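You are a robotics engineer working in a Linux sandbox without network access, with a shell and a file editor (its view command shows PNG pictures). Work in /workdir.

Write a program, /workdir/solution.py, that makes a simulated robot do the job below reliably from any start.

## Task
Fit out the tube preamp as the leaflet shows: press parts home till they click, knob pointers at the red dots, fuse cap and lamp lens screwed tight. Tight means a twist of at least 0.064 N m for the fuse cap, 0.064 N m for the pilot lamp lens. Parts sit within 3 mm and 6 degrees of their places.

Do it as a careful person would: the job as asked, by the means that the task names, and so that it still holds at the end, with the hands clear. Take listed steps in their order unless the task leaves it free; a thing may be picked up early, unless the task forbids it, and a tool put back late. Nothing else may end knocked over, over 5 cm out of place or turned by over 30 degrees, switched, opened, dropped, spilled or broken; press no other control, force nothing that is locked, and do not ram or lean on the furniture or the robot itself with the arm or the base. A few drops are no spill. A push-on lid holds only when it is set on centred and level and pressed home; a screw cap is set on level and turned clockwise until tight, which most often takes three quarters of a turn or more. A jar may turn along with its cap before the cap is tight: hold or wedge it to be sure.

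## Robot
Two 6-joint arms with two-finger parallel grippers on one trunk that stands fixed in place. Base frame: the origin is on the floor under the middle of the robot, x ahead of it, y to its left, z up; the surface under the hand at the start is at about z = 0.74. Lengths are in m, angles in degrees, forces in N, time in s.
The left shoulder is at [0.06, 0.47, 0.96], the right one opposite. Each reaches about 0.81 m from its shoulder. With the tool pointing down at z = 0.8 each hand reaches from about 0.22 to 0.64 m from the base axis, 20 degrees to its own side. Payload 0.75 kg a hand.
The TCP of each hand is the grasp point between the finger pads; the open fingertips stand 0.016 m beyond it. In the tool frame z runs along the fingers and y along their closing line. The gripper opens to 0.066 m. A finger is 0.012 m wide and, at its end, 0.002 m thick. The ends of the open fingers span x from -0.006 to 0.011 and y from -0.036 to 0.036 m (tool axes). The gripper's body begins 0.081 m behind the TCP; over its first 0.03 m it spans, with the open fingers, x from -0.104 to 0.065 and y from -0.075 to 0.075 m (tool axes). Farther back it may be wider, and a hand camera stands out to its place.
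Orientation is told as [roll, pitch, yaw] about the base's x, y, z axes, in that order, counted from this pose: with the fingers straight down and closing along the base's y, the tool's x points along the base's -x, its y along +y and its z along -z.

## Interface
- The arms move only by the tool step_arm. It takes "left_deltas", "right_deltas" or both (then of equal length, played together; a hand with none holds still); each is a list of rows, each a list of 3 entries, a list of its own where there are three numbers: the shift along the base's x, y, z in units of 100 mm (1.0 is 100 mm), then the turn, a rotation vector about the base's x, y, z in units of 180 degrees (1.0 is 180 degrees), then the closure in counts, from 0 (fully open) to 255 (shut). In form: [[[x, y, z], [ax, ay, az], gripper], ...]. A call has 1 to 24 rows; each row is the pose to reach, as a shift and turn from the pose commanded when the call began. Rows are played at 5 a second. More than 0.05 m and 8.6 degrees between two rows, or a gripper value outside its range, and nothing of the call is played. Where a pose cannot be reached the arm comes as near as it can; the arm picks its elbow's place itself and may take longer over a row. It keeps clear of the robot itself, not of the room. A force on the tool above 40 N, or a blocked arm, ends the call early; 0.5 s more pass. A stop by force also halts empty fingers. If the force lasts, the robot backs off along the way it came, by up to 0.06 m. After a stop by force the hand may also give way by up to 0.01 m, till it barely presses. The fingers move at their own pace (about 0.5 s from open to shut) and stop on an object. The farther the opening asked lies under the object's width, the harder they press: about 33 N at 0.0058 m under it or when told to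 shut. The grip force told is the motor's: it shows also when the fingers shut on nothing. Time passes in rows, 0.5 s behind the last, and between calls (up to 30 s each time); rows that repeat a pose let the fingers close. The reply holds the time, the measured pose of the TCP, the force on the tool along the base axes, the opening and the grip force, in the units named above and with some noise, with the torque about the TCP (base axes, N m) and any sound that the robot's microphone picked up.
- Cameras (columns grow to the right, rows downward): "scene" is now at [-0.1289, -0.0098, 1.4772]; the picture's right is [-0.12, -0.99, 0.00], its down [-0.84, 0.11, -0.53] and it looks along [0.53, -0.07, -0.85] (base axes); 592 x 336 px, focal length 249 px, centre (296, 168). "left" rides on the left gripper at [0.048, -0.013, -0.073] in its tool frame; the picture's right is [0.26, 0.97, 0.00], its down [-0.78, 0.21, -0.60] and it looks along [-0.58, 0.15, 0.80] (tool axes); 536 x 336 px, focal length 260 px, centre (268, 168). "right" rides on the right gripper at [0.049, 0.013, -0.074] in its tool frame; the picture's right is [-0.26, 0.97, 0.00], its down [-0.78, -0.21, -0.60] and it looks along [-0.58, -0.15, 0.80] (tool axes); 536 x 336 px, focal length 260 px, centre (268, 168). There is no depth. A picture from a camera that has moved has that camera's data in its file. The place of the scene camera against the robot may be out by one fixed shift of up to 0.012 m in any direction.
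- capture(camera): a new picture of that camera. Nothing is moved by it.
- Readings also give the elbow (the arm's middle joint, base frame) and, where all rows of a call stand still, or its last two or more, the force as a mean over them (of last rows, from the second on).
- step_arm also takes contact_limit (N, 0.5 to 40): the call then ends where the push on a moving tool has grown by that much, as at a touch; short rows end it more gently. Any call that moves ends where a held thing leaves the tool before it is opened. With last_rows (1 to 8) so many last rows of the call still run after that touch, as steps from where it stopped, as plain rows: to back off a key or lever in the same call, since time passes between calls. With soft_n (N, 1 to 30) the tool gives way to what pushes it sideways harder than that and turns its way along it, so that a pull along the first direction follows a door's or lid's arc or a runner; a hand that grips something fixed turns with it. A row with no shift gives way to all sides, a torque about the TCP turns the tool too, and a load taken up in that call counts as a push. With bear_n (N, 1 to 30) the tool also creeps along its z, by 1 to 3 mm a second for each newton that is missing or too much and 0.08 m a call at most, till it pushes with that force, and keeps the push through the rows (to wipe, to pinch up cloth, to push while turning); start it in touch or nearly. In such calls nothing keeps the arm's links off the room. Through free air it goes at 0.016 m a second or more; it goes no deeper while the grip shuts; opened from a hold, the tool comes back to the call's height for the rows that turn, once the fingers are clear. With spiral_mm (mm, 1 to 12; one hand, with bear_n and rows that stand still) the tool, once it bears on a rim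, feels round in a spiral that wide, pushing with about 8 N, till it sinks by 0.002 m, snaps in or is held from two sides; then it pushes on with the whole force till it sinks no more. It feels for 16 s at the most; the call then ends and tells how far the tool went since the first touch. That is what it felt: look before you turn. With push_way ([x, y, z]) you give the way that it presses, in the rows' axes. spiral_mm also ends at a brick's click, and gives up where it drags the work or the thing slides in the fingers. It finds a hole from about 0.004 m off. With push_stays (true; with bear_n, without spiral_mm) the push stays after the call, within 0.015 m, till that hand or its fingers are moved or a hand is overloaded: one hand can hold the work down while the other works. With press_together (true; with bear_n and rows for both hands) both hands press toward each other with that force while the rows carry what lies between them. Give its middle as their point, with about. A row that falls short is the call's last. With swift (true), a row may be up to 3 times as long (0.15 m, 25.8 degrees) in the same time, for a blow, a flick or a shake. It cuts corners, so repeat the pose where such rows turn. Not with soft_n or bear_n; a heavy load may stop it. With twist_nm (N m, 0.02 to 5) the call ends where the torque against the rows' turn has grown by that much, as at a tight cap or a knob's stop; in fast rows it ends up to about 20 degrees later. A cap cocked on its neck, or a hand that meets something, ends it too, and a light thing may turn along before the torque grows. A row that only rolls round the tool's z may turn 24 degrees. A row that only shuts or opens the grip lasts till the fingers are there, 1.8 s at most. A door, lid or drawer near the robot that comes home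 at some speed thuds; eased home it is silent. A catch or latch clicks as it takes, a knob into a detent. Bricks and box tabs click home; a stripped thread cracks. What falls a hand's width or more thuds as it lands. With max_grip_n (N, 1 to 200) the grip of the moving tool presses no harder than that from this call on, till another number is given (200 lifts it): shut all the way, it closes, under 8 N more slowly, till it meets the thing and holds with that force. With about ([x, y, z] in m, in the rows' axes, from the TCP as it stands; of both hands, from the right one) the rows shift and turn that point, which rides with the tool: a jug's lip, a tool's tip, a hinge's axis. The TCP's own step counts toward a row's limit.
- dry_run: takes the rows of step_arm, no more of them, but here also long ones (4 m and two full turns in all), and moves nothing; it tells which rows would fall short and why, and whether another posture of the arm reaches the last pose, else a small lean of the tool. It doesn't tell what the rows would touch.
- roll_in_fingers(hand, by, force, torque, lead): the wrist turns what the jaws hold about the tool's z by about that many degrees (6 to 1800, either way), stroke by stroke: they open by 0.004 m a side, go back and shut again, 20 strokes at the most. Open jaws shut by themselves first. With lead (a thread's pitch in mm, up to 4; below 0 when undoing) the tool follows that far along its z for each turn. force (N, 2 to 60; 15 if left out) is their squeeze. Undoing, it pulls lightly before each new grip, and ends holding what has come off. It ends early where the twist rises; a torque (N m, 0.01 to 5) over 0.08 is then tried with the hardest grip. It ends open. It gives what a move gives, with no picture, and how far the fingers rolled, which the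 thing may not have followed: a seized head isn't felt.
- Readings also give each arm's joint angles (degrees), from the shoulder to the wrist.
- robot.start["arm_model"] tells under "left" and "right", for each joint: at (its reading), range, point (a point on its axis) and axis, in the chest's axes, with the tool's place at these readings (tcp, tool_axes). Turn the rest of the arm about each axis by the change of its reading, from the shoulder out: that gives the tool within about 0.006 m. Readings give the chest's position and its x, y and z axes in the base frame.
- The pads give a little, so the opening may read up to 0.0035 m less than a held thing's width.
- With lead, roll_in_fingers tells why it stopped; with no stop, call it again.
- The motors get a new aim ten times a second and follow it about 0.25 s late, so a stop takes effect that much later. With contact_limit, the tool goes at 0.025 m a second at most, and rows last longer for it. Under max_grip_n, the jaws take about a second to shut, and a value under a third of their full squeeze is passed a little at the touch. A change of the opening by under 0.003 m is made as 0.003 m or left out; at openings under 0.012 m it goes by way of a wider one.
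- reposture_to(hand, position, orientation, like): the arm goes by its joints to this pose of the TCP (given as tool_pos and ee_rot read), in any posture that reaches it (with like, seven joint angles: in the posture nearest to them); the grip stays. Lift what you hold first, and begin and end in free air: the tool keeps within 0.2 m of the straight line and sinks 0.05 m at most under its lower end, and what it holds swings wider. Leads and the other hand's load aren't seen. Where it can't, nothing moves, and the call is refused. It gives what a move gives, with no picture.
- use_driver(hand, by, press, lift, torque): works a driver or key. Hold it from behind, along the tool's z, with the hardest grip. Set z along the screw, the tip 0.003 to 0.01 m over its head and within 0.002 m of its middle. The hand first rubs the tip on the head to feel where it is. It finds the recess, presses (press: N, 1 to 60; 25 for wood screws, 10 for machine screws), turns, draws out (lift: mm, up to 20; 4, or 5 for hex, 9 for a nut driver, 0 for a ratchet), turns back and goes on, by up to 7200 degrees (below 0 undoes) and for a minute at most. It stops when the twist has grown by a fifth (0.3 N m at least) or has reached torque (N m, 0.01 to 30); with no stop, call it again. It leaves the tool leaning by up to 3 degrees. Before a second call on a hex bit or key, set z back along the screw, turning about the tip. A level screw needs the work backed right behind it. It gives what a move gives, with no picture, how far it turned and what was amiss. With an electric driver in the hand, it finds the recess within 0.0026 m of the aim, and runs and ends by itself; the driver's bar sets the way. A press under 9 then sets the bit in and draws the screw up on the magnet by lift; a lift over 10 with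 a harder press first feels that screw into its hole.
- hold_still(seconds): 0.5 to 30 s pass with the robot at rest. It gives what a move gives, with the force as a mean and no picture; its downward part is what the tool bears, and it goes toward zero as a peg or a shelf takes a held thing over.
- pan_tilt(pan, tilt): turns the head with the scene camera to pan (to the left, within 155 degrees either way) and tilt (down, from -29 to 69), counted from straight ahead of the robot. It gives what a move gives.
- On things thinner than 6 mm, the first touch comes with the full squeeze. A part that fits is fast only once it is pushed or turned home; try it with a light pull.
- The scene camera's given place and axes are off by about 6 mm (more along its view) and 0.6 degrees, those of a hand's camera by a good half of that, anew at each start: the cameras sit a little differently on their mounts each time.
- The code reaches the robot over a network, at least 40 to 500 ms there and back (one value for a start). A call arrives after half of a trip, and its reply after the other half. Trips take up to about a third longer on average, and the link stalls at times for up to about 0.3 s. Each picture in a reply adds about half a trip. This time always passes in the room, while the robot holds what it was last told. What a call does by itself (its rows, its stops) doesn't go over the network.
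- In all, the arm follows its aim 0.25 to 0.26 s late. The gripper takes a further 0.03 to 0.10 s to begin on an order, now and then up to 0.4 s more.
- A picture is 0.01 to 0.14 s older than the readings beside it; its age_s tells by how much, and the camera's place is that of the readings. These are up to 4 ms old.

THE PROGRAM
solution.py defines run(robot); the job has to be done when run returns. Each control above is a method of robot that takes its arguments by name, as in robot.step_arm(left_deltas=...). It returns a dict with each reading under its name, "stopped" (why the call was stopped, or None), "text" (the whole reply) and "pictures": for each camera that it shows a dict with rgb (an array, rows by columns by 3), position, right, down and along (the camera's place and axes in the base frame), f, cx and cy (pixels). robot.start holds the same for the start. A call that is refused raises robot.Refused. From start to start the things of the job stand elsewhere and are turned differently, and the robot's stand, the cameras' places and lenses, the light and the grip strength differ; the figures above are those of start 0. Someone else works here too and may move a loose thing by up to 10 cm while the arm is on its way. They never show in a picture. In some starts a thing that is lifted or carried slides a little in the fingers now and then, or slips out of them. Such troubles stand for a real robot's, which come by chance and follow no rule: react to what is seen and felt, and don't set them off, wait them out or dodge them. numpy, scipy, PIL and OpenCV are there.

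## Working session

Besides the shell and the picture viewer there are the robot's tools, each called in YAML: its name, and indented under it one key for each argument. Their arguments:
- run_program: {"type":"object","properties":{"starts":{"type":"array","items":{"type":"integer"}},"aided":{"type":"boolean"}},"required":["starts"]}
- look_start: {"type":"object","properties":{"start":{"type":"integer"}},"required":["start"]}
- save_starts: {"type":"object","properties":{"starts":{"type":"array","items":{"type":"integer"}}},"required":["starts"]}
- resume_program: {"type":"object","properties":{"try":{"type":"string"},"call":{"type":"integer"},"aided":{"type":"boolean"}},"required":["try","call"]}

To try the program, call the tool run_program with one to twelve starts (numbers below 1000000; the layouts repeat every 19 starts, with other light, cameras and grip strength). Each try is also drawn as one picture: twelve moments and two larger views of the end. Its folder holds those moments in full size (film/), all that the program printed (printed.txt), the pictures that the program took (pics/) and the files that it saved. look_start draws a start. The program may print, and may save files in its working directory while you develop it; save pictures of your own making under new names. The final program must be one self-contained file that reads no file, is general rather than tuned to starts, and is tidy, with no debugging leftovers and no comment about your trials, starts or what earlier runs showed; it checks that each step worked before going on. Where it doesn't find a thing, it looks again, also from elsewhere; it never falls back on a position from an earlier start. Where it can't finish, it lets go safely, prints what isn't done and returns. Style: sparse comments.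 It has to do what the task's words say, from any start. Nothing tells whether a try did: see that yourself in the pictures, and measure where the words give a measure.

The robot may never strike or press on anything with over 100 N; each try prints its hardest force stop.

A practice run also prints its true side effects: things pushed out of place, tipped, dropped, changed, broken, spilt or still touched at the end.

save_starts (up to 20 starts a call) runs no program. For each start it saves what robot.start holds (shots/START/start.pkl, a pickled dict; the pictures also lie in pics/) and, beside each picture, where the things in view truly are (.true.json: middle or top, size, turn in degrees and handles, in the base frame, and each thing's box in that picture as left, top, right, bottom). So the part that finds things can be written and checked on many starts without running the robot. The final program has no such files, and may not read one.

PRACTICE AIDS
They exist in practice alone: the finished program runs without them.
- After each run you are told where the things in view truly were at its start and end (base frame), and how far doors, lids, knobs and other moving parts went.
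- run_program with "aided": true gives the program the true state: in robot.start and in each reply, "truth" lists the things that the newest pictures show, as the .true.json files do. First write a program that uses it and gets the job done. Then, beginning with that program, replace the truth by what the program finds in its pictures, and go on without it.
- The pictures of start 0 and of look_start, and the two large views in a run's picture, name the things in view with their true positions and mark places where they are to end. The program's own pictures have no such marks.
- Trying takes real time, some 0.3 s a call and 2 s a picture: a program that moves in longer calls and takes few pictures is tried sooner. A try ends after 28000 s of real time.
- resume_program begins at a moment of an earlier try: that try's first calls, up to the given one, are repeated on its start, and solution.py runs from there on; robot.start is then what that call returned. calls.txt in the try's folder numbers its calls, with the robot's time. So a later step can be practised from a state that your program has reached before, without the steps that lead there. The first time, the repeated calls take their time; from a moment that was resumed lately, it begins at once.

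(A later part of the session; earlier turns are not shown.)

```bash
cd /workdir && cat src/d_arm.py src/e_cell.py src/f_plan.py
```

```text
# ---------------------------------------------------------------- arms

OPEN = 0.066
SHOULDER, ELBOW = np.arange(6) == 1, np.arange(6) == 2
PLAY = np.radians([0.14, 0.8, 0.34, 0.08, 0.13, 0.10])     # half the friction band of each joint
SAG = np.radians([0, -1.2, -0.32, 0, -0.14, 0])            # the middle of that band
SAG_RANGE = np.radians([0.15, 0.35, 0.45, 0.35, 0.35, 0.35])
STIFFNESS = np.array([135.0, 230.0, 230.0, 30.0, 80.0, 16.0])
# Three cross-sections of a finger from its pad's middle line, a little on the large side.
FINGER = MM * np.array([[(6.5, 0, 17.5), (6.5, 3, 17.5), (-6.5, 3, 17.5), (-6.5, 0, 17.5)],
                        [(14, 0, -20), (15, 19, -20), (-15, 19, -20), (-14, 0, -20)],
                        [(21, 0, -42), (28, 42, -42), (-26, 35, -50), (-22, 0, -50)]])
FINGER_EDGES = MM * np.array([((-3, 0, 16.5), (3, 0, 16.5)), ((-20.4, 3.9, -30), (-5.55, 0, 14)),
                              ((5.5, 2.15, 14), (10.85, 11.1, -10))])
# Gripper body, camera and motor as boxes in the tool frame.
BODY = MM * np.array([((-32, -78, -110), (32, 78, -58)), ((32, -35, -95), (70, 35, -60)),
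                      ((-104, -25, -145), (-32, 25, -95))])
PAD = MM * np.array([0, 0, 8])


def hand_points(opening):
    """Points on the outside of the hand, in the tool frame."""
    loops = np.concatenate([np.linspace(a, b, 6) for a, b in zip(FINGER, FINGER[1:])])
    finger = np.concatenate([loops + t * (np.roll(loops, 1, 1) - loops) for t in (0, 0.33, 0.67)]).reshape(-1, 3)
    points = [(finger + [0, opening / 2, 0]) * [1, side, 1] for side in (-1, 1)]
    for low, high in BODY:
        box = np.stack(np.meshgrid(*[np.linspace(a, b, int((b - a) / 0.014) + 2) for a, b in zip(low, high)]), -1)
        points += [face.reshape(-1, 3) for face in (box[0], box[-1], box[:, 0], box[:, -1], box[:, :, -1])]
    return np.concatenate(points)


class Arm:
    """One arm. Poses are in the chassis frame, and the joints' friction is led by the command."""

    def __init__(self, robot, side, chassis):
        self.robot, self.side, self.chassis = robot, side, chassis
        self.sign = 1 if side == 'left' else -1
        self.chain = Chain(robot.start, side)
        self.offsets, self.drag = np.zeros(6), np.zeros(6)
        self.trim = SAG
        self.opening, self.fixes, self.heard, self.astray = OPEN, [], '', False
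        self.note(robot.start)
        self.aim = self.q
        self.told_mount = inv(self.chain.forward(self.q)) @ camera_pose(robot.start['pictures'][side])
        self.mount = self.given_mount = self.told_mount
        self.jaw, self.looks = np.eye(4), 1

    def note(self, reply):
        def reading(name):
            return np.array(reply[f'{self.side}_{name}'])

        axes = Rotation.from_euler('xyz', reading('ee_rot'), degrees=True).as_matrix() @ TOOL_DOWN
        joints = np.radians(reading('joint angles'))[Chain.JOINTS]
        finer = self.chain.inverse(pose(axes, reading('tool_pos')), joints, limited=False)
        self.q = joints if finer is None else finer
        self.force = reading('contact_force')  #dev
        self.width, self.torque = float(reading('width')), reading('torque')
        self.stopped = bool(reply.get('stopped')) or 'out of reach' in reply['text']
        self.heard += str(reply.get('heard', ''))

    def at(self, q):
        return inv(self.chassis) @ self.chain.forward(q + self.offsets) @ self.jaw

    @property
    def tool(self):
        return self.at(self.q)

    def heading(self, point):
        """Direction from the shoulder to a point, in degrees."""
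        way = point[:2] - apply(inv(self.chassis), self.chain.points[0])[:2]
        return np.arctan2(way[1], way[0]) / DEG

    def distance(self, point):
        return norm(apply(self.chassis, point) - self.chain.points[0])

    def solve(self, goal, near=None):
        if near is None:
            heading = self.heading(goal[:3, 3])
            twist = rotvec(leaning(heading, 0).T @ goal[:3, :3])[2] / DEG
            near = np.radians([-self.sign * heading, 20, 80, 0, 60, -self.sign * twist])
        q = self.chain.inverse(self.chassis @ goal @ inv(self.jaw), near + self.offsets)
        return None if q is None else q - self.offsets

    def reaches(self, goal, spare=8):
        q = self.solve(goal)
        return q is not None and q[2] > self.chain.limits[2, 0] + spare * DEG

    def at_ease(self, goal, spare):
        """Whether the arm reaches a pose with its wrist well bent, so that no joint has to spin round."""
        if not self.reaches(goal, spare):
            return False
        roll, bend = self.solve(goal)[3:5] / DEG
        return abs(roll) < 55 and bend > 15

    def send(self, aims, then=None, **options):
        """Plays joint aims as rows. With then, three more rows bring the fingers to that opening."""
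        steps = [(aim, self.opening) for aim in aims]
        if then is not None:
            self.opening = min(then, OPEN)
            steps += [(aims[-1] if aims else self.aim, self.opening)] * 3
        for first in range(0, len(steps), 24):
            origin, rows = self.chain.forward(self.aim), []
            for aim, opening in steps[first:first + 24]:
                T = self.chain.forward(aim)
                rows.append([((T - origin)[:3, 3] * 10).tolist(), (rotvec(T @ inv(origin)) / np.pi).tolist(),
                             round(255 * (1 - opening / OPEN))])
            self.note(self.robot.step_arm(**{self.side + '_deltas': rows}, **options))
            self.aim = self.q if self.stopped else aim
            self.astray |= self.stopped or 'bear_n' in options
            if self.stopped:
                return False
        return True

    def bridge(self, aims):
        """The aims, with as many between them as the limits on a row ask for."""
        rows = [self.aim]
        for aim in aims:
            for parts in count(1):
                between = np.linspace(rows[-1], aim, parts + 1)
                poses = [self.chain.forward(q) for q in between]
                if all(norm((B - A)[:3, 3]) < 0.047 and norm(rotvec(B @ inv(A))) < 8.1 * DEG
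                       for A, B in zip(poses, poses[1:])):
                    break
            rows += list(between[1:])
        return rows[1:]

    def follow(self, path, free=True, still=False):
        """Goes through the joint readings of the path. Joints that are to be still rest within their friction."""
        moving = np.logical_not(still)
        aims, q, turned_at, rest = [], self.q, self.q, self.q + self.trim
        for target in path:
            drag = moving * np.where(np.abs(target - q) > 0.02 * DEG, np.sign(target - q), self.drag)
            turned_at, self.drag, q = np.where(drag == self.drag, turned_at, q), drag, target
            aims.append(np.where(moving, target + self.trim + PLAY * self.drag, rest))
        done = self.send(self.bridge(aims))
        if done and free:
            short = q - self.q
            telling = moving & (((self.q - turned_at) * self.drag > 0.1 * DEG) | (short * self.drag > 0))
            self.trim = SAG + np.clip(self.trim - SAG + 0.2 * short * telling, -SAG_RANGE, SAG_RANGE)
        return done

    def must_solve(self, goal, near=None):
        q = self.solve(goal, near)
        if q is None:
            raise Mishap(f'a place is out of reach for the {self.side} arm')
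        return q

    def straight(self, q, goal, stride):
        """Path along a line that slows down at its end."""
        start, path = self.at(q), []
        length = max(norm((goal - start)[:3, 3]), 0.12 * norm(rotvec(goal @ inv(start))))
        steps = list(np.linspace(0, 1, int(length / stride) + 2)[1:-1])
        if min(length, stride) > 5 * MM:
            steps.append(1 - 0.25 / (len(steps) + 1))
        for t in steps:
            between = self.solve(blend(start, goal, t), q)
            if between is not None:
                q = between
                path.append(q)
        return path + [self.must_solve(goal, q)]

    def curve(self, q, goal):
        """Quick path by the joints that slows down at its end."""
        target = self.must_solve(goal)
        rows = max(norm((goal - self.at(q))[:3, 3]) / 0.035, np.abs(target - q).max() / (7 * DEG))
        path = list(np.linspace(q, target, int(rows) + 2))
        return path[1:-1] + [target + (path[-2] - target) * t for t in (0.4, 0.1, 0.0)]

    def line(self, goal, stride=15 * MM, free=True):
        return self.follow(self.straight(self.q, goal, stride), free)

    def swing(self, goal):
        return self.follow(self.curve(self.q, goal))

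    def lifted(self, T, height):
        """The pose raised to a height, and drawn toward the shoulder as far as the reach asks for."""
        T = raised(T, max(0.0, height - T[2, 3]))
        for _ in range(30):
            if self.reaches(T, 9):
                break
            T = pose(None, -4 * MM * leaning(self.heading(T[:3, 3]), 90)[:, 2]) @ T
        return T

    def rise(self, by):
        """Straight up into free air, where the commanded pose is made known again if a push has changed it."""
        goal = self.lifted(self.tool, self.tool[2, 3] + by)
        for _ in range(4):
            self.line(goal, 7 * MM, free=not self.astray)
            if not self.astray:
                return
            self.aim = self.q + self.trim + PLAY * self.drag
            if self.tool[2, 3] > goal[2, 3] - 8 * MM:
                break
        self.reset(self.lifted(goal, max(goal[2, 3], self.tool[2, 3]) + 5 * MM))

    def steer(self, q, goal, point):
        """Joint readings with the elbow as in q that put a point of the tool where the goal has it."""
        def misfit(v):
            T = self.at(q + v)
            return np.r_[(apply(T, point) - apply(goal, point)) / (0.1 * MM), rotvec(T @ inv(goal)) / (0.4 * DEG)]

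        return q + adjust(misfit, np.where(ELBOW, 1e-5, 1), soft=1e9)[0]

    def above(self, goal, point, height):
        """The pose from which the hand can sink onto the goal with a still elbow."""
        return self.at(self.steer(self.must_solve(goal), raised(goal, height), point))

    def sink(self, goal, point, beyond=None):
        """Brings a point of the tool straight down to its place. The elbow stays still, for it moves in jerks.

        Where a touch is expected, the hand goes on beyond that place by the shoulder alone, so that it does not skid.
        """
        def gap(q):
            return (apply(self.at(q), point) - apply(goal, point))[2]

        if norm(rotvec(self.at(self.steer(self.q, goal, point)) @ inv(goal))) > 2 * DEG:
            self.line(self.above(goal, point, gap(self.q)))
        free, target = beyond is None, self.steer(self.q, goal, point)
        lift = SHOULDER * DEG / (gap(target + SHOULDER * DEG) - gap(target))
        early, end = (4 * MM, -beyond) if beyond else (0, 0)
        over = raised(self.at(target + early * lift), -early)
        heights = np.linspace(gap(self.q), end, int(abs(gap(self.q) - end) / ((7 if free else 3) * MM)) + 2)[1:]
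        path = [self.steer(self.q, raised(over, height), point) if height > early else target + height * lift
                for height in heights]
        return self.follow(path, free, ELBOW)

    def reset(self, goal):
        """Joint move of the robot's own, which also makes the commanded pose known."""
        target = self.must_solve(goal)
        self.drag, self.astray = np.sign(target - self.q), False
        self.aim = target + self.trim + PLAY * self.drag
        T = self.chain.forward(self.aim)
        angles = Rotation.from_matrix(T[:3, :3] @ TOOL_DOWN).as_euler('xyz', degrees=True)
        try:
            self.note(self.robot.reposture_to(hand=self.side, position=T[:3, 3].tolist(), orientation=angles.tolist(),
                                              like=np.degrees(np.insert(self.aim, 2, 0)).tolist()))
        except self.robot.Refused:
            self.aim = self.q + self.trim

    def let_go(self, opening):
        """Takes the push off, then opens the fingers."""
        self.drag = np.zeros(6)
        self.send(self.bridge(list(np.linspace(self.aim, self.q + self.trim, 4)[1:])), opening)

    def bear(self, force):
        """Feels for the hole under the held part and pushes it in."""
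        self.send([self.aim] * 2, bear_n=force, push_way=[0, 0, -1], spiral_mm=4)

    def push(self, force, point):
        """Presses straight down at a point, by as much as the soft joints yield to that force."""
        T, J = self.chain.forward(self.q + self.offsets, True)
        lever = apply(self.chassis, point) - T[:3, 3]
        lean = J.T @ np.r_[-force * UP, np.cross(lever, -force * UP)] / STIFFNESS
        aim = self.q + self.trim + lean + PLAY * np.sign(lean) * [0, 1, 1, 0, 1, 0]
        return self.send(self.bridge(list(np.linspace(self.aim, aim, 4)[1:]) + [aim]))

    def look(self):
        reply = self.robot.capture(camera=self.side)
        self.heard += str(reply.get('heard', ''))
        REC['truth'] = reply.get('truth'); reply.get('heard') and say('   >> capture heard', reply['heard'])  #dev
        picture, self.looks = reply['pictures'][self.side], self.looks + 1
        told = camera_pose(picture)
        self.told_mount = blend(self.told_mount, inv(self.chain.forward(self.q)) @ told, 1 / self.looks)
        finer = self.chain.inverse(told @ inv(self.told_mount), self.q, limited=False)
        self.q = self.q if finer is None else finer
        shot = Shot(picture, self.tool @ self.mount)
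        for side in (-1, 1) if self.width > 15 * MM else ():
            corners = (FINGER.reshape(-1, 3) + [0, self.width / 2, 0]) * [1, side, 1]
            outline = cv2.convexHull(np.int32(shot.project(corners, self.mount)))
            cv2.fillConvexPoly(shot.free, outline, 0.0)
        return shot

    def find_fingers(self, shots):
        """Moves the tool frame to the middle of the fingertips, as the camera shows them."""
        shot = shots[0]
        shot.rgb, shot.blurs, shot.camera = np.max([s.rgb for s in shots], 0), {}, self.mount
        shot.free = np.ones_like(shot.free)
        t = (np.arange(16).reshape(4, 4, 1) + 0.5) / 16
        runs = [((a + t * (b - a) + [0, OPEN / 2, 0]) * [1, side, 1], (0 * t + b - a) * [side, 1, side])
                for side in (-1, 1) for a, b in FINGER_EDGES]
        points, tangents = map(np.concatenate, zip(*runs))

        def drawn(shift):
            uv = shot.project(points + shift)
            return uv, unit(shot.project(points + shift + 0.01 * tangents) - uv)[..., ::-1] * [1, -1]

        usual = np.array([2.6 * MM, 0, 0])
        shifts = usual + MM * np.mgrid[-6:6.1:1.5, -6:6.1:1.5, -9:9.1:1.5].reshape(3, -1).T
        uv, normal = drawn(shifts[:, None, None])
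        light = np.log(shot.blurred(1.5).max(2) + 20)
        contrast = (shot.sample(uv + 3 * normal, light) - shot.sample(uv - 3 * normal, light)).mean(2)
        shift = shifts[np.abs(np.tanh(contrast).mean(1)).argmax()]
        for reach in (5, 3, 2):
            uv, normal = drawn(shift)
            offset, _ = nearest_edges(shot, uv, normal, reach)
            shift = usual + adjust(lambda v: (((drawn(usual + v)[0] - uv) * normal).sum(2).mean(1) - offset) / 0.5,
                                   [3 * MM] * 3, shift - usual)[0]
        self.jaw = pose(None, shift)
        self.mount, self.given_mount = inv(self.jaw) @ self.mount, inv(self.jaw) @ self.given_mount

    def keep_fix(self, camera, information):
        """Stores where the marks show the camera to be at the present joint readings."""
        scatter = np.linalg.inv(information) + np.diag(np.repeat([0.3 * MM, 0.1 * DEG], 3) ** 2)
        self.fixes.append((self.q, camera, np.linalg.cholesky(np.linalg.inv(scatter)).T))


def calibrate(arms, rough):
    """Fits the joint offsets, the camera mounts and the chassis pose to all camera fixes."""
    prior = np.r_[[0.015, 0.015, 0.004, 0.05], ([0.06] * 6 + [0.004] * 3 + [0.008] * 3) * len(arms)]

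    def adopt(v):
        chassis = pose(rot(UP * v[3]) @ rough[:3, :3], rough[:3, 3] + v[:3])
        for arm, own in zip(arms, v[4:].reshape(-1, 12)):
            arm.chassis, arm.offsets, arm.mount = chassis, own[:6], arm.given_mount @ screw(own[6:])

    def misfit(v):
        adopt(v)
        return np.concatenate([weight @ unscrew(inv(camera) @ arm.at(q) @ arm.mount)
                               for arm in arms for q, camera, weight in arm.fixes])

    v, _ = adjust(misfit, prior, soft=1000, rounds=3)
    v, _ = adjust(misfit, prior, v, soft=4)
    return np.sqrt(np.mean(misfit(v) ** 2))


# ---------------------------------------------------------------- the work place

TOP_HEIGHT = 0.802
# Views of the printed marks: fingertip place in mm, then heading, tilt and roll in degrees.
SURVEY = {
    'left': [((-40, 150, 120), 30, 40, -135), ((-60, 80, 130), -30, 40, -90), ((-140, 180, 100), -15, 0, -90),
             ((-80, 190, 80), 15, 0, -45), ((10, 0, 110), 0, 25, 135), ((-130, 15, 110), 15, 35, 0)],
    'right': [((-100, -60, 130), -30, 40, 90), ((10, -110, 160), 30, 40, 45), ((-70, -120, 100), 30, 5, 45),
              ((-130, -130, 110), 30, 40, -90), ((-80, 30, 80), -30, 40, 0), ((-140, -90, 90), -15, 0, 0)]}


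class Cell:
    """Both arms, and where the chassis stands between them."""

    def __init__(self, robot):
        self.robot = robot
        self.rough = self.sight_chassis()
        self.arms = self.left, self.right = [Arm(robot, side, self.rough) for side in ('left', 'right')]

    def sight_chassis(self):
        score, chassis = find_chassis(self.robot.start['pictures']['scene'], TOP_HEIGHT)
        for pan in (0, 25, -25):
            if score < 0.45:
                self.robot.pan_tilt(pan=pan, tilt=50)
                score, chassis = find_chassis(self.robot.capture(camera='scene')['pictures']['scene'], TOP_HEIGHT)
        if score < 0.35:
            raise Trouble('the chassis was not found')
        return chassis

    def other(self, arm):
        return self.right if arm is self.left else self.left

    def rest_pose(self, arm):
        point = apply(inv(arm.chassis), [0.38, 0.29 * arm.sign, 0.98])
        return pose(leaning(arm.heading(point), 15), point)

    def survey(self):
        """Calibrates each arm against the marks printed on the chassis."""
        for arm in self.arms:
            arm.reset(self.rest_pose(arm))
        shots = {arm: [] for arm in self.arms}
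        for arm in self.arms:
            for attempt, (point, turn, tilt, roll) in enumerate(SURVEY[arm.side] * 2):
                if attempt >= 6 and len(arm.fixes) >= 5:
                    break
                point = MM * np.array(point) + UP * 0.02 * (attempt >= 6)
                view = pose(leaning(arm.heading(point) + turn, tilt, roll), point)
                if not arm.reaches(view, 2):
                    continue
                arm.swing(view)
                shots[arm].append(arm.look())
                marks, camera, information = find_marks(shots[arm][-1])
                if len(marks) >= 10:
                    arm.keep_fix(camera, information)
                    misfit = calibrate(self.arms, self.rough)
            if len(arm.fixes) < 3 or misfit > 3:
                raise Trouble(f'the {arm.side} camera could not make out the chassis')
            arm.swing(self.rest_pose(arm))
        for arm in self.arms:
            arm.find_fingers(shots[arm])


# ---------------------------------------------------------------- what stands where

class Seat:
    """A place on the chassis, in mm.

    Heights of the part's foot: at home, led down to, caught, where it stands on the rim, and clear of everything.
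    """

    def __init__(self, name, kind, x, y, heights, radius=0):
        home, self.led, self.caught, self.rim, self.entry = MM * np.array(heights)
        self.name, self.kind, self.radius, self.pose = name, kind, radius * MM, pose(None, (x * MM, y * MM, home))

    def at(self, height):
        return raised(self.pose, height - self.pose[2, 3])


class Part:
    """A part with the pose of its foot; x is along a knob's pointer or a plug's key."""

    def __init__(self, kind, T, likeness):
        self.kind, self.pose, self.likeness, self.seated = kind, T, likeness, False


Move = namedtuple('Move', 'merit arm part grasp goal put')
VALVES = [('V4', -22), ('V3', 28), ('V2', 78), ('V1', 128)]
SEATS = ([Seat(name, kind, 62, y, (1, 0.5, 5.5, 8, 8), 15) for name, kind, y in
          (('INPUT 2', TRANSFORMER, 50), ('INPUT 1', TRANSFORMER, 115), ('RECTIFIER', RECTIFIER, -22))]
         + [Seat(name, TUBE, 2, y, (1, 0.5, 5.5, 7.6, 8), 12) for name, y in VALVES]
         + [Seat(name, SHIELD, 2, y, (0.5, 24, 43, 24, 59)) for name, y in VALVES]
         + [Seat('FUSE', FUSE, -58, -131, (0, 11, 16.5, 11, 21), 10),
            Seat('POWER', LENS, -58, -83, (2, 2, 6.6, 7.4, 15), 8),
            Seat('FUSE', CAP, -58, -131, (12.3, 12, 19, 21, 31))]
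         + [Seat(name, kind, -62, y, (3, 4, 8.5, 12, 12), 4) for name, kind, y in
            zip(('GAIN 1', 'LEVEL 1', 'GAIN 2', 'LEVEL 2'), (GAIN, LEVEL, GAIN, LEVEL), SHAFTS)])
KNOBS, SCREWED, PINNED = (GAIN, LEVEL), (CAP, LENS), (TRANSFORMER, RECTIFIER, TUBE)
KEYED = KNOBS + PINNED + (SHIELD,)
# The chassis, a little low so that fingertips may come near its top, and its mains transformer.
BLOCKS = MM * np.array([((-97, -162, -60), (97, 162, -4)), ((19, -151, 0), (101, -69, 63))])
TILTS = np.arange(0, 49, 4)
GAP, STROKE = 15 * MM, 120


def yaw_of(T):
    return np.arctan2(T[1, 0], T[0, 0]) / DEG


def tilt_of(T):
    """Angle between the z axis and the vertical, in degrees."""
    return np.arccos(min(abs(T[2, 2]), 1.0)) / DEG


def grasp_pose(kind, T, heading, tilt):
    """Tool pose that has the pads on the axis of a standing part."""
    return pose(leaning(heading, tilt), T[:3, 3] + UP * kind.grip) @ pose(None, -PAD)


def part_points(kind):
    angle, z = np.meshgrid(np.radians(np.arange(0, 360, 30)), np.linspace(0, kind.height, 5))
    return np.c_[kind.radius * np.cos(angle.ravel()), kind.radius * np.sin(angle.ravel()), z.ravel()]


def clearance(points, parts):
    """Least distance of each set of points from the chassis and the parts."""
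    gaps = [np.maximum(low - points, points - high).max(-1).min(-1) for low, high in BLOCKS]
    posts = [(seat.at(0), seat.radius, seat.entry) for seat in SEATS if seat.radius]
    low, high = points.reshape(-1, 3).min(0), points.reshape(-1, 3).max(0)
    for T, radius, height in posts + [(part.pose, part.kind.radius, part.kind.height) for part in parts]:
        if np.maximum(low - T[:3, 3], T[:3, 3] - high).max() < height + 0.04:
            own = (points - T[:3, 3]) @ T[:3, :3]
            gaps.append(np.maximum(np.hypot(own[..., 0], own[..., 1]) - radius,
                                   np.abs(own[..., 2] - height / 2) - height / 2).min(-1))
    return np.min(gaps, 0)


def merits(poses, opening, parts):
    """Room round the hand at each tool pose, in mm up to what is ample; far below zero where there is none."""
    hand = hand_points(opening)
    room = clearance(np.array([apply(T, hand) for T in poses]), parts) / MM
    return np.where(room > 1.5, np.minimum(room, 10), -1000)


def grips(arm, kind, T, parts, headings):
    """Merit of each tilt and heading for a grip on a part that stands at T."""
    room = np.array([merits([grasp_pose(kind, T, heading, tilt) for heading in headings], kind.width + GAP, parts)
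                     for tilt in TILTS])
    aside = np.abs(headings - arm.heading(T[:3, 3]))
    return room - 0.04 * aside - 1000 * (aside > 85) - 0.08 * TILTS[:, None]


def plan_move(arm, part, goal, others, setbacks, steepest=48):
    """The best way to take a standing part and put it at the goal, or None. Each setback varies the choice."""
    kind, keyed, spread = part.kind, part.kind in KEYED, np.arange(-80, 81, 10)
    takes = 10 * round(arm.heading(part.pose[:3, 3]) / 10) + spread
    puts = takes + yaw_of(goal @ inv(part.pose)) if keyed else arm.heading(goal[:3, 3]) + spread
    merit = grips(arm, kind, part.pose, others, takes)[:, :, None] + grips(arm, kind, goal, others, puts)[:, None]
    merit -= 1000 * (keyed * (1 - np.eye(len(takes))) + (TILTS > steepest)[:, None, None])
    merit += min(setbacks, 2.5) * np.random.default_rng(setbacks).random(merit.shape)

    @cache
    def reached(putting, heading, tilt):
        T = grasp_pose(kind, goal if putting else part.pose, heading, tilt)
        return arm.at_ease(T, 15) and arm.at_ease(raised(T, 0.07), 0)

    for index in np.argsort(-merit, axis=None)[:(merit > -100).sum()]:
        t, i, j = np.unravel_index(index, merit.shape)
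        if reached(True, puts[j], TILTS[t]) and reached(False, takes[i], TILTS[t]):
            return Move(merit[t, i, j], arm, part, grasp_pose(kind, part.pose, takes[i], TILTS[t]),
                        goal, grasp_pose(kind, goal, puts[j], TILTS[t]))
    return None


def stroke_pose(seat, heading, tilt):
    return grasp_pose(seat.kind, seat.at(seat.led + 3 * MM), heading, tilt)


def plan_stroke(arm, seat, others):
    """Heading and tilt at which a clockwise stroke has the most room and stays in reach."""
    plans = []
    for aside in range(-30, 31, 10):
        heading = arm.heading(seat.pose[:3, 3]) + STROKE / 2 + aside
        for tilt in TILTS[:6]:
            poses = [stroke_pose(seat, heading - turn, tilt) for turn in range(0, STROKE + 1, 15)]
            near = arm.reaches(raised(poses[0], 0.02)) and arm.reaches(poses[-1])
            merit = merits(poses, seat.kind.width + GAP, others).min() - 0.02 * abs(aside) - 0.2 * tilt
            plans.append((near, merit, heading, tilt))
    return max(plans)[2:]
```

```bash
cd /workdir && sed -n 1,270p src/g_job.py
```

```text
# ---------------------------------------------------------------- the job

# Views of loose parts: the point looked at, from the middle of their area, and its distance in mm, then rise and turn.
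STOCK_VIEWS = [((0, 0, -30), 280, 57, 0), ((10, -25, -30), 270, 54, 40), ((10, -15, -30), 270, 54, -40),
               ((120, -5, -20), 240, 48, 0)]
AREAS = MM * np.array([(0, 270, 0), (-180, 110, 0), (-110, 380, 0)])
RELAYS = MM * np.array([(-185, y) for y in (-50, 0, -100, 50, -150)])
# Aims of the tries at a seat, away from the shoulder: this is where sight and arm are least sure.
OUTWARD = MM * np.array([-0.3, -1.3, 0.6, -0.6, -2.3, 1.4, -1.3, -0.3])
TURNING_GRIP, TIGHT = 25, 0.11     # the twist asked for, and what friction may add to its reading


class Job(Cell):
    """Fits the parts one by one, and looks at the outcome of each step."""

    def __init__(self, robot):
        super().__init__(robot)
        self.parts, self.losses, self.arm, self.setbacks = [], np.zeros((0, 3)), self.left, 0
        self.load = self.held = self.imprint = self.lost = None
        self.bias = np.eye(4)

    def others(self, part):
        return [other for other in self.parts if other is not part]

    def missing(self, kind):
        return kind.count - sum(part.kind is kind for part in self.parts)

    def nearest_arms(self, point):
        return sorted(self.arms, key=lambda arm: arm.distance(point))

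    @property
    def tool(self):
        return self.bias @ self.arm.tool

    @property
    def foot(self):
        return (self.tool @ self.held)[:3, 3]

    # ------------------------------------------------------------ moving

    def use(self, arm):
        if arm is not self.arm:
            self.travel(self.rest_pose(self.arm))
            self.arm = arm

    def travel(self, goal):
        """Up, across and down to a tool pose, just high enough to clear everything."""
        arm = self.arm
        if arm.astray:
            arm.rise(0.02)
        points = hand_points(max(arm.opening, arm.width))
        if self.load:
            points = np.r_[points, apply(self.held, part_points(self.load.kind))]
        for height in np.arange(min(arm.tool[2, 3], goal[2, 3], 0.2), 0.21, 8 * MM):
            up = arm.straight(arm.q, arm.lifted(arm.tool, height), 20 * MM)
            across = arm.curve(up[-1], arm.lifted(goal, height))
            swept = np.array([apply(arm.at(q), points) for q in np.linspace(up[-1], across[-1], 3 * len(across))])
            if min(clearance(swept, self.others(self.load)).min(), swept[..., 2].min() - RACK) > 13 * MM:
                break
        down = arm.straight(across[-1], goal, 15 * MM) if height > goal[2, 3] else []
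        self.bias = np.eye(4)
        arrived = arm.follow(up + across + down)
        if self.load:
            self.check_load()
        if not arrived or norm((arm.tool - goal)[:3, 3]) > 0.025:
            arm.astray = True
            raise Mishap('the arm met something on its way')

    def sink(self, goal, point, beyond=None):
        """Comes down onto a tool pose, with the error that the marks last showed taken off."""
        self.arm.sink(inv(self.bias) @ goal, point, beyond)

    def back_off(self, part):
        """Lifts the open fingers clear of the part between them."""
        tips = apply(self.tool, [0, 0, 0.017])[2]
        self.arm.rise(max(part.pose[2, 3] + part.kind.height + 0.016 - tips, 0.015))

    # ------------------------------------------------------------ looking

    def look(self):
        """A picture whose camera pose is corrected by the marks that it shows."""
        shot = self.arm.look()
        camera = correct_camera(shot)
        if camera is not None:
            self.bias = camera @ inv(shot.camera)
        shot.camera = self.bias @ shot.camera
        return shot

    def view(self, target, distance, rise, turn):
        arm = self.arm
        heading = arm.heading(target) + turn
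        R = leaning(heading, 57 - rise)
        goal = pose(R, target - distance * leaning(heading, 90 - rise)[:, 2] - R @ arm.mount[:3, 3])
        arm.opening = OPEN
        self.travel(arm.lifted(goal, 0))
        return self.look()

    def take_stock(self, arm, middle, hard_to_see=None):
        """Looks at the area round a point from several sides, and notes the loose parts that stand there."""
        self.use(arm)
        tag('stock')  #dev
        shots = [self.view(middle + MM * np.array(target) * [1, arm.sign, 1], distance * MM, rise, turn)
                 for target, distance, rise, turn in STOCK_VIEWS]
        self.note_stock(shots, middle + MM * np.array([30, 20 * arm.sign, 0]), hard_to_see)

    def note_stock(self, shots, middle, hard_to_see):
        self.parts = [part for part in self.parts if part.seated or norm((part.pose[:3, 3] - middle)[:2]) > 0.15
                      or likeness(shots, part.kind, shifted(part.pose, grid(3 * MM, MM)), 1.2).max() > 0.25]
        spots = middle + grid(0.18, 3 * MM)
        spots = spots[np.minimum(*[arm.distance(spots) for arm in self.arms]) < 0.79]
        inside = (np.abs(spots[:, :2]) < BLOCKS[0, 1, :2]).all(1)
        sure = [part.kind for part in self.parts if part.likeness > 0.5]
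        wanted, found = {kind: kind.count - sure.count(kind) for kind in KINDS}, []
        for level in (TABLE, MAT, HOLES, PLATE):
            free = (inside == (level == PLATE)) & (clearance(spots[:, None] + UP * (level + 0.01), self.parts) > 8 * MM)
            poses = shifted(np.eye(4), spots[free] + UP * level)
            found += [(score - 0.04 * (level != (HOLES if kind in PINNED else MAT)), kind, T)
                      for kind in KINDS if wanted[kind] and free.any()
                      for score, T in search(shots, kind, poses, wanted[kind] + 1)]
        for score, kind, T in sorted(found, key=lambda entry: -entry[0]):
            needed = (0.27 if kind is hard_to_see else 0.34) + 0.03 * sum(norm(T[:3, 3] - self.losses) < 0.012)
            if score < needed or clearance(apply(T, [UP * 0.01]), self.parts) < 0.7 * kind.radius:
                continue
            if not self.missing(kind):
                weakest = min((part for part in self.parts if part.kind is kind), key=lambda part: part.likeness)
                if score < weakest.likeness + 0.05:
                    continue
                self.parts.remove(weakest)
                say('replaced', weakest.pose[:3, 3] / MM)  #dev
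            for shot in shots:
                T = with_pointer(shot, kind, T)
            self.parts.append(Part(kind, T, score))
            say('found %.2f' % score, kind.name, T[:3, 3] / MM)  #dev

    def look_around(self):
        self.survey()
        for arm in self.arms:
            self.take_stock(arm, AREAS[0] * [1, arm.sign, 1])

    def seek(self, kind):
        """Looks for missing parts: where one was lost, then beside the chassis, then farther off."""
        places = [(arm, area * [1, arm.sign, 1]) for area in AREAS for arm in (self.arm, self.other(self.arm))]
        if self.lost is not None:
            places.insert(0, (self.nearest_arms(self.lost)[0], self.lost * [1, 1, 0]))
        self.lost = None
        for hard_to_see, (arm, middle) in product((None, kind), places):
            self.take_stock(arm, middle, hard_to_see)
            if not self.missing(kind):
                break

    def lose(self, part, why):
        self.parts.remove(part)
        self.lost = self.foot if self.load else part.pose[:3, 3]
        self.losses = np.r_[self.losses, [self.lost]]
        self.load = None
        raise Mishap(f'a {part.kind.name} {why}')

    def locate(self, part, span, earlier=()):
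        """Looks at a part from near by, within a span round where it was. Gives the picture."""
        shot, kind = self.look(), part.kind

        def refine(T):
            shift, share = fit_outline([*earlier, shot], kind.shape, T, 2 * MM, (6, 4, 3, 2))
            T = with_pointer(shot, kind, pose(None, shift) @ T)
            return share + likeness([shot], kind, T[None], 1.5)[0] - 8 * norm((T - part.pose)[:3, 3]), T

        rough = search([shot], kind, shifted(part.pose, grid(span, 1.5 * MM)), 1)
        merit, T = max(map(refine, [part.pose] + [T for _, T in rough]), key=lambda fit: fit[0])
        say('locate %.2f' % merit, (T - part.pose)[:3, 3] / MM, 'yaw %.0f' % yaw_of(T), truth_of(self, kind, T))  #dev
        if merit < 0.66:
            self.lose(part, 'is no longer where it was')
        part.pose, part.likeness = T, 1.0
        return shot

    def see_load(self, touched=False):
        """Finds how the held part lies in the fingers now."""
        self.check_load()
        shot, part = self.look(), self.load
        pad = self.tool @ pose(None, PAD)
        held = self.imprint.track(shot, pad, pose(None, -PAD) @ self.held, touched)
        part.pose = with_pointer(shot, part.kind, pad @ held)
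        say('load %.2f %.2f' % REC['fit'], 'moved', unscrew(held @ inv(pose(None, -PAD) @ self.held))[[0, 2, 4]] / [MM, MM, DEG], 'tilt %.0f' % tilt_of(part.pose), 'yaw %.0f' % yaw_of(part.pose), 'bias', (self.tool - self.arm.tool)[:3, 3] / MM, truth_of(self, part.kind, part.pose))  #dev
        self.held, self.imprint = inv(self.tool) @ part.pose, Imprint(shot, part.kind, part.pose)

    def check_load(self):
        if self.arm.width < 0.5 * self.load.kind.width:
            self.lose(self.load, 'has left the fingers')

    def inspect(self, part, seat):
        """Looks at a part that has been let go of in its seat, and gives its pose against the seat."""
        kind = part.kind
        poses = shifted(seat.pose, MM * np.mgrid[-1.5:1.6:0.5, -1.5:1.6:0.5, -1:8.1:0.75].reshape(3, -1).T)
        for turn in (None, 0, 35):
            shot = self.look() if turn is None else self.view(apply(seat.pose, UP * kind.height / 2), 0.17, 57, turn)
            total, seen = outline_scores(shot, kind.bare, poses, 1.0)
            scores = total / (seen + 2)
            T = poses[scores.argmax()]
            shift, _ = fit_outline([shot], kind.bare, T, MM, (2, 1.5))
            part.pose = with_pointer(shot, kind, pose(None, shift) @ T)
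            say('inspect %.2f' % scores.max(), (part.pose - seat.pose)[:3, 3] / MM, 'yaw %.1f' % yaw_of(part.pose), truth_of(self, kind, part.pose))  #dev
            if scores.max() > 0.3:
                return inv(seat.pose) @ part.pose
        self.lose(part, 'has not stayed in its seat')

    # ------------------------------------------------------------ taking and putting

    def take(self, move):
        """Grips a part and lifts it. False if it stands too far from where the grasp was planned."""
        arm, part, grasp = move.arm, move.part, move.grasp
        kind, planned = part.kind, part.pose[:3, 3]
        self.use(arm)
        say('move' if move.goal[2, 3] > RACK else 'relay', describe((grasp, move.put)))  #dev

        def aim():
            return pose(None, part.pose[:3, 3] - planned) @ grasp

        arm.opening = kind.width + GAP
        tag('pre')  #dev
        height = max(0.045, kind.height - kind.grip + 0.024)
        back = height * max(0, tilt_of(grasp) - 16) / 32 * unit(grasp[:3, 2] * [1, 1, 0])
        self.travel(pose(None, -back) @ arm.above(grasp, PAD, height))
        first = self.locate(part, 21 * MM)
        tag('at')  #dev
        for attempt in range(4):
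            if norm(part.pose[:3, 3] - planned) > 7 * MM:
                return False
            self.sink(aim(), PAD)
            shot = self.locate(part, 9 * MM, [first])
            error = apply(self.tool, PAD) - apply(aim(), PAD)
            say('grasp error', error / MM)  #dev
            if max(norm(error[:2]), abs(error[2] + 0.5 * MM)) < (2.7 + 0.4 * attempt) * MM:
                break
            arm.rise(0.022)
        else:
            return False
        tag('shut')  #dev
        self.imprint = Imprint(shot, kind, part.pose)
        if not self.shut(part, 200):
            self.lose(part, 'was not between the fingers')
        self.load, self.held = part, inv(self.tool) @ part.pose
        axis = self.held[:3, 2]
        self.held[:3, :3] = turn_between(axis, unit(axis * [1, 0, 1])) @ self.held[:3, :3]
        self.held[1, 3] = 0
        self.see_load()
        tag('lift')  #dev
        arm.line(raised(arm.tool, 0.02), 4 * MM, free=False)
        self.check_load()
        return True

    def shut(self, part, force):
        """Closes the fingers on a part, and opens them again if it is not there."""
        arm = self.arm
        arm.send([], 0, max_grip_n=force)
        say('width %.1f' % (arm.width / MM))  #dev
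        found = abs(arm.width - part.kind.width) < 4 * MM
        if not found:
            arm.let_go(max(arm.width + GAP / 2, part.kind.width + GAP))
        return found

    def holding(self, goal, put):
        """The tool pose that has the load at a goal. A part without a key is turned as suits the planned tool pose."""
        keyed = self.load.kind in KEYED and goal[2, 3] > RACK
        return goal @ pose(rot(UP * DEG * (0 if keyed else yaw_of(put @ self.held @ inv(goal))))) @ inv(self.held)

    def carry(self, goal, put, height):
        tag('high')  #dev
        self.travel(self.arm.above(self.holding(goal, put), self.held[:3, 3], height))
        self.see_load()
```

```bash
cd /workdir && sed -n 271,520p src/g_job.py; cat src/z_run.py
```

```text
    def lower(self, goal, put, beyond):
        tag('down')  #dev
        self.sink(self.holding(goal, put), self.held[:3, 3], beyond)
        say('lowered', (self.foot - goal[:3, 3]) / MM, 'tilt %.1f' % tilt_of(self.tool @ self.held), 'F', self.arm.force)  #dev
        self.check_load()

    def release(self):
        self.arm.let_go(self.load.kind.width + GAP)
        self.load = None

    def set_down(self, goal, put):
        part = self.load
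        self.carry(goal, put, 0.018)
        self.lower(goal, put, 4 * MM)
        part.pose = pose(rot(UP * yaw_of(self.tool @ self.held) * DEG), np.r_[self.foot[:2], goal[2, 3]])
        self.release()
        self.back_off(part)

    def free_spots(self, part):
        return [spot for spot in RELAYS if clearance(np.array([[*spot, TABLE + 0.01]]), self.others(part)) > 0.04]

    def put_aside(self):
        """Stands the load on the table in front of the chassis."""
        arm = self.arm
        arm.rise(0.02)
        goals = [(pose(None, (*spot, TABLE)), pose(leaning(arm.heading(spot) + aside, max(tilt_of(self.held), 5))))
                 for aside in (0, -25, 25, -50, 50) for spot in self.free_spots(self.load)]
        self.set_down(*max(goals, key=lambda goal: arm.at_ease(self.holding(*goal), 12)))

    def relay(self, loose):
        """Puts one of the parts on the table in front of the chassis, where both arms reach it."""
        for part, turn, rank in product(loose, sorted(range(-160, 181, 20), key=abs), range(2)):
            arm = self.nearest_arms(part.pose[:3, 3])[rank]
            moves = [plan_move(arm, part, pose(rot(UP * turn * DEG), (*spot, TABLE)), self.others(part), self.setbacks)
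                     for spot in self.free_spots(part)]
            if any(moves):
                move = max(filter(None, moves), key=lambda move: move.merit - 20 * abs(move.goal[1, 3] - RELAYS[0, 1]))
                if self.take(move):
                    self.set_down(move.goal, move.put)
                return
        self.lose(loose[0], 'stands where no hand can take it')

    # ------------------------------------------------------------ fitting

    def latched(self):
        return self.arm.heard.count('snap') > self.arm.heard.count('pop')

    def enter(self, seat, put):
        """Brings the load into its seat far enough to be let go of. True if it went straight in."""
        arm, kind = self.arm, seat.kind
        rim, clear = seat.at(seat.rim), seat.entry + 14 * MM
        outward = leaning(arm.heading(rim[:3, 3]), 90)[:, 2] * (0.5 if kind is FUSE else 1)
        self.carry(rim, put, clear - seat.rim)
        for attempt, shift in enumerate(np.tile(OUTWARD, 3 if kind is FUSE else 1)):
            self.lower(pose(None, shift * outward) @ rim, put, seat.rim - seat.led)
            blocked = self.foot[2] > seat.caught and kind is not FUSE
            if blocked:
                arm.push(3, self.foot)
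                say('nudged', (self.foot - seat.pose[:3, 3]) / MM, 'F', arm.force)  #dev
            feel = blocked and self.foot[2] > seat.caught and attempt % 4 == 3
            if feel:
                arm.bear(6)
            if self.foot[2] < seat.caught or feel or self.latched():
                self.see_load(True)
                say('entered', (self.foot - seat.pose[:3, 3]) / MM, 'F', arm.force)  #dev
                depth, aside = seat.caught - self.foot[2], norm((self.foot - seat.pose[:3, 3])[:2])
                if self.latched() or (depth > 0 and aside < 2 * MM + depth / 2):
                    return tilt_of(self.tool @ self.held) < 4 and not (feel or (kind in KNOBS and (blocked or attempt)))
            tag('high')  #dev
            arm.rise(clear - self.foot[2])
            self.see_load(True)
        raise Mishap(f'the {kind.name} does not go in')

    def push_until_click(self, point, forces):
        for force in forces:
            if self.latched() or not self.arm.push(force, point):
                break
            say('push', force, self.tool[:3, 3] / MM, self.arm.force)  #dev

    def press_home(self, part, seat):
        """Presses on the top of a part with the fingertips until it clicks."""
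        arm, kind = self.arm, seat.kind
        top = seat.pose[:3, 3] + UP * (kind.height - 6.5 * MM * (kind is TUBE))
        headings = arm.heading(top) + np.arange(-60, 61, 15)
        poses = [pose(leaning(heading, tilt), top) @ pose(None, (-5 * MM * (tilt > 0), 0, -16.5 * MM))
                 for tilt in TILTS for heading in headings]
        merit = merits(poses, 12 * MM, [other for other in self.parts if norm((other.pose - seat.pose)[:2, 3]) > 0.01])
        merit -= (0.2 * TILTS[:, None] + 0.04 * np.abs(headings - arm.heading(top))).ravel()
        goal = next((poses[k] for k in np.argsort(-merit) if arm.at_ease(poses[k], 16)), poses[-1])
        tips = apply(inv(goal), top)
        tag('press')  #dev
        say('goal', describe([goal]))  #dev
        arm.opening = 0 if kind is FUSE else 12 * MM
        self.travel(arm.above(goal, tips, 0.028))
        self.look()
        self.sink(raised(goal, 2 * MM), tips, 3 * MM)
        say('touch', (apply(self.tool, tips) - top) / MM, arm.force)  #dev
        self.push_until_click(top, (5,) if kind is FUSE else (8, 14, 20, 25, 30))
        say('pressed', (apply(self.tool, tips) - top) / MM, arm.force)  #dev
        arm.rise(0.03)
        arm.send([], kind.width + GAP)
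        tag('after')  #dev

    def aim_pointer(self, part, seat):
        """Turns a knob that stands on its shaft, between the open fingers, toward the red dot."""
        arm, middle = self.arm, pose(None, seat.pose[:3, 3])
        tag('point')  #dev
        for _ in range(3):
            between_pads = norm(apply(self.tool, PAD) - apply(part.pose, UP * part.kind.grip)) < 6 * MM
            if abs(yaw_of(part.pose)) < 2 or not between_pads:
                return
            if self.shut(part, 200):
                off = yaw_of(with_pointer(self.look(), part.kind, part.pose))
                say('off %.1f' % off)  #dev
                arm.line(middle @ pose(rot(-UP * off * DEG)) @ inv(middle) @ arm.tool, free=False)
                arm.let_go(part.kind.width + GAP)
            self.inspect(part, seat)

    def twist(self, seat, heading, tilt, turn, lift):
        """Turns the hand about the axis of a seat, from a heading on. Gives the clockwise twist at the end."""
        arm, q, path = self.arm, self.arm.q, []
        for angle in np.linspace(0, turn, int(abs(turn) / 8.05) + 2)[1:]:
            q = arm.must_solve(inv(self.bias) @ raised(stroke_pose(seat, heading + angle, tilt), lift), q)
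            path.append(q)
        arm.follow(path, False)
        return -arm.torque @ self.tool[:3, 2]

    def screw_tight(self, part, seat):
        """Turns a part clockwise until it is down and the fingers slip on it at more than the twist asked for."""
        arm, kind, twists, placed = self.arm, seat.kind, [], False
        heading, tilt = plan_stroke(arm, seat, self.others(part))
        start = stroke_pose(seat, heading, tilt)
        tag('screw')  #dev
        say('heading %.0f tilt %d' % (heading, tilt))  #dev
        for stroke in range(28):
            error = apply(self.tool, PAD) - apply(start, PAD)
            if arm.astray or not placed or norm(error[:2]) > 3.5 * MM or abs(error[2]) > 4 * MM:
                self.back_off(part)
                arm.opening = kind.width + GAP
                self.travel(arm.above(start, PAD, 0.028))
                self.look()
                self.sink(start, PAD)
            say('start', error / MM, (apply(self.tool, PAD) - apply(start, PAD)) / MM)  #dev
            if not self.shut(part, TURNING_GRIP if stroke < 15 else 200):
                if not placed and stroke:
                    self.lose(part, 'has not stayed in its seat')
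                placed = False
                continue
            placed = True
            twists.append(sum(self.twist(seat, heading - turn, tilt, -STROKE / 3, -2 * MM)
                              for turn in np.arange(0, STROKE, STROKE / 3) if not arm.astray) / 3 * (not arm.astray))
            say('stroke %.0f' % (100 * twists[-1]), 'F', arm.force, 'w %.1f' % (arm.width / MM))  #dev
            arm.let_go(kind.width + GAP)
            tight = len(twists) > 3 and sum(twist > TIGHT for twist in twists[-3:]) >= 2
            if tight and self.inspect(part, seat)[2, 3] < 1.8 * MM:
                return
            if not arm.astray:
                self.twist(seat, heading - STROKE, tilt, STROKE, MM)
        raise Trouble(f'the {kind.name} does not come tight')

    def home(self, part, seat):
        return part.pose[2, 3] < seat.pose[2, 3] + 2.5 * MM if part.kind is FUSE else self.latched()

    def fasten(self, part, seat):
        """Presses or screws home a part that stands in its seat, and checks that it is."""
        kind = part.kind
        if kind in SCREWED:
            self.screw_tight(part, seat)
            self.back_off(part)
        else:
            self.inspect(part, seat)
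            if kind in KNOBS and not self.latched():
                self.aim_pointer(part, seat)
            self.back_off(part)
            for _ in range(3):
                if not self.home(part, seat):
                    self.press_home(part, seat)
                    self.inspect(part, seat)
            if not self.home(part, seat):
                raise Mishap(f'the {kind.name} does not go home')
            if kind in KNOBS and abs(yaw_of(part.pose)) > 4.5:
                raise Mishap(f'the {kind.name} points past its dot')
        part.pose, part.seated = seat.pose, True
        say('DONE')  #dev

    def plan(self, seat, loose):
        """A move that takes one of the parts straight to the seat, or None."""
        steepest = 48 if seat.kind is RECTIFIER else 28
        moves = (plan_move(arm, part, seat.at(seat.led), self.others(part), self.setbacks, steepest)
                 for part in loose for arm in self.nearest_arms(seat.pose[:3, 3]))
        return next(filter(None, moves), None)

    def bring(self, seat):
        """One try at getting a part into the seat. Gives it, or None if it was only moved or found elsewhere."""
        kind = seat.kind
        if self.missing(kind):
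            self.seek(kind)
        loose = sorted((part for part in self.parts if part.kind is kind and not part.seated),
                       key=lambda part: min(arm.distance(part.pose[:3, 3]) for arm in self.arms))
        if not loose:
            raise Trouble(f'no {kind.name} was found for {seat.name}')
        inside = [part for part in loose if norm((part.pose - seat.pose)[:2, 3]) < 5 * MM]
        if inside and kind in SCREWED:
            self.use(self.nearest_arms(seat.pose[:3, 3])[0])
            return inside[0]
        move = self.plan(seat, inside or loose)
        if not move:
            return self.relay(inside or loose)
        if not self.take(move):
            return None
        move.arm.heard = ''
        if self.enter(seat, move.put) and kind in KNOBS + PINNED:
            self.push_until_click(self.foot, (8, 14, 19))
        self.release()
        tag('after')  #dev
        move.part.pose = raised(seat.pose, 2.5 * MM * (kind in SCREWED))
        return move.part

    def fit(self, seat):
        kind, self.setbacks = seat.kind, 0
        for _ in range(14):
            step(seat)  #dev
            try:
                part = self.bring(seat)
                if part:
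                    return self.fasten(part, seat)
            except (Mishap, ValueError, self.robot.Refused) as why:
                print(f'{seat.name}: {why}')
                self.setbacks += 1
                self.free_hand()
        raise Trouble(f'no {kind.name} could be fitted at {seat.name}')

    def free_hand(self):
        """Sets down whatever is held, and lifts the hand."""
        for _ in range(3):
            try:
                return self.put_aside() if self.load else self.arm.rise(0.04)
            except Mishap as why:
                print(why)
        raise Trouble('the hand could not be freed')

    def park(self):
        if self.load:
            self.free_hand()
        self.arm.opening = max(self.arm.opening, 0.03)
        self.travel(self.rest_pose(self.arm))


def run(robot):
    job, left = None, list(SEATS)
    try:
        job = Job(robot)
        job.look_around()
        while left:
            job.fit(left[0])
            left.pop(0)
    except Exception as why:
        print(f'Stopped: {why}.')
    try:
        if job:
            job.park()
    except Exception as why:
        print(f'The hand is not parked: {why}.')
    undone = ', '.join(f'{seat.kind.name} at {seat.name}' for seat in left)
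    print(f'Not done: {undone}.' if left else 'All parts are fitted.')
```

```bash
cd /workdir && ls runs | tail -5 && ls runs/022* | head -30 && cat st.py && cat shots/1/pics/*scene*.true.json | head -c 5000
```

```text
024_start3
024_start47
024_start5
024_start7
024_start9
runs/022_start41:
calls.txt
film
film.png
pics
printed.txt
solution.py

runs/022_start43:
calls.txt
film
film.png
pics
printed.txt
solution.py

runs/022_start44:
calls.txt
film
film.png
pics
printed.txt
solution.py

runs/022_start45:
calls.txt
film
film.png
pics
printed.txt
import sys,glob,re,collections
rows=collections.OrderedDict()
runs=sorted(glob.glob('runs/%s_*'%sys.argv[1]),key=lambda r:int(r.split('start')[1]))
for run in runs:
    for l in open(run+'/log.txt'):
        m=re.match(r'\s*(\d+) (\w+ \w+):(\w*)\s+(.*)',l)
        if not m: continue
        d=rows.setdefault(m[2],{}).setdefault(run,collections.Counter()); t=m[4]
        for k,p in (('g','grasp error'),('l','lowered'),('p','pressed'),('s','stroke'),('r','relay'),('S','>> heard: snap')):
            if t.startswith(p): d[k]+=1
print(' '*13+' '.join('%-9s'%r.split('start')[1] for r in runs))
for n,r in rows.items():
    print('%-12s'%n,' '.join('%-9s'%(lambda d:'%d/%d%s%s%s'%(d['g']-d['r'],d['l']-d['r'],' p%d'%d['p'] if d['p'] else '',' s%d'%d['s'] if d['s'] else '',' r%d'%d['r'] if d['r']>1 else ''))(r.get(x,collections.Counter())) for x in runs))
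{"time_s": 0.0, "things": [{"name": "preamp chassis", "centre": [0.525, 0.053, 0.808], "size": [0.32, 0.19, 0.112], "yaw": -90.0, "tilt": 0, "foot_top_z": [0.752, 0.864], "box": [283, 143, 363, 194]}, {"name": "small vacuum tube", "centre": [0.487, 0.354, 0.788], "size": [0.021, 0.021, 0.058], "yaw": -90.0, "tilt": 0, "foot_top_z": [0.759, 0.817], "box": [254, 155, 260, 164]}, {"name": "tube shield", "centre": [0.674, -0.162, 0.783], "size": [0.026, 0.025, 0.063], "yaw": -90.0, "tilt": 0, "foot_top_z": [0.752, 0.815]}, {"name": "small vacuum tube", "centre": [0.486, 0.289, 0.788], "size": [0.021, 0.021, 0.058], "yaw": -90.0, "tilt": 0, "foot_top_z": [0.759, 0.817], "box": [268, 158, 273, 167]}, {"name": "tube shield", "centre": [0.674, -0.222, 0.783], "size": [0.026, 0.025, 0.063], "yaw": -90.0, "tilt": 0, "foot_top_z": [0.752, 0.815]}, {"name": "small vacuum tube", "centre": [0.547, 0.353, 0.788], "size": [0.021, 0.021, 0.058], "yaw": -90.0, "tilt": 0, "foot_top_z": [0.759, 0.817]}, {"name": "tube shield", "centre": [0.612, -0.162, 0.783], "size": [0.026, 0.025, 0.063], "yaw": -90.0, "tilt": 0, "foot_top_z": [0.752, 0.815], "box": [370, 162, 378, 168]}, {"name": "small vacuum tube", "centre": [0.546, 0.288, 0.788], "size": [0.021, 0.021, 0.058], "yaw": -90.0, "tilt": 0, "foot_top_z": [0.759, 0.817]}, {"name": "tube shield", "centre": [0.612, -0.222, 0.783], "size": [0.026, 0.025, 0.063], "yaw": -90.0, "tilt": 0, "foot_top_z": [0.752, 0.815]}, {"name": "input transformer", "centre": [0.617, 0.358, 0.788], "size": [0.036, 0.036, 0.059], "yaw": -90.0, "tilt": 0, "foot_top_z": [0.759, 0.818], "box": [261, 134, 270, 146]}, {"name": "input transformer", "centre": [0.616, 0.283, 0.788], "size": [0.036, 0.036, 0.059], "yaw": -90.0, "tilt": 0, "foot_top_z": [0.759, 0.818], "box":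 [276, 136, 284, 149]}, {"name": "large rectifier tube", "centre": [0.679, 0.321, 0.8], "size": [0.032, 0.032, 0.082], "yaw": -90.0, "tilt": 0, "foot_top_z": [0.759, 0.84], "box": [273, 125, 280, 139]}, {"name": "gain knob", "centre": [0.539, -0.162, 0.761], "size": [0.032, 0.032, 0.019], "yaw": -90.0, "tilt": 0, "foot_top_z": [0.752, 0.771], "box": [369, 173, 377, 181]}, {"name": "level knob", "centre": [0.539, -0.222, 0.761], "size": [0.028, 0.028, 0.019], "yaw": -90.0, "tilt": 0, "foot_top_z": [0.752, 0.771], "box": [384, 176, 391, 183]}, {"name": "gain knob", "centre": [0.474, -0.161, 0.761], "size": [0.032, 0.032, 0.019], "yaw": -90.0, "tilt": 0, "foot_top_z": [0.752, 0.771], "box": [369, 184, 377, 193]}, {"name": "level knob", "centre": [0.474, -0.221, 0.761], "size": [0.028, 0.028, 0.019], "yaw": -90.0, "tilt": 0, "foot_top_z": [0.752, 0.771], "box": [384, 188, 392, 196]}]}
```

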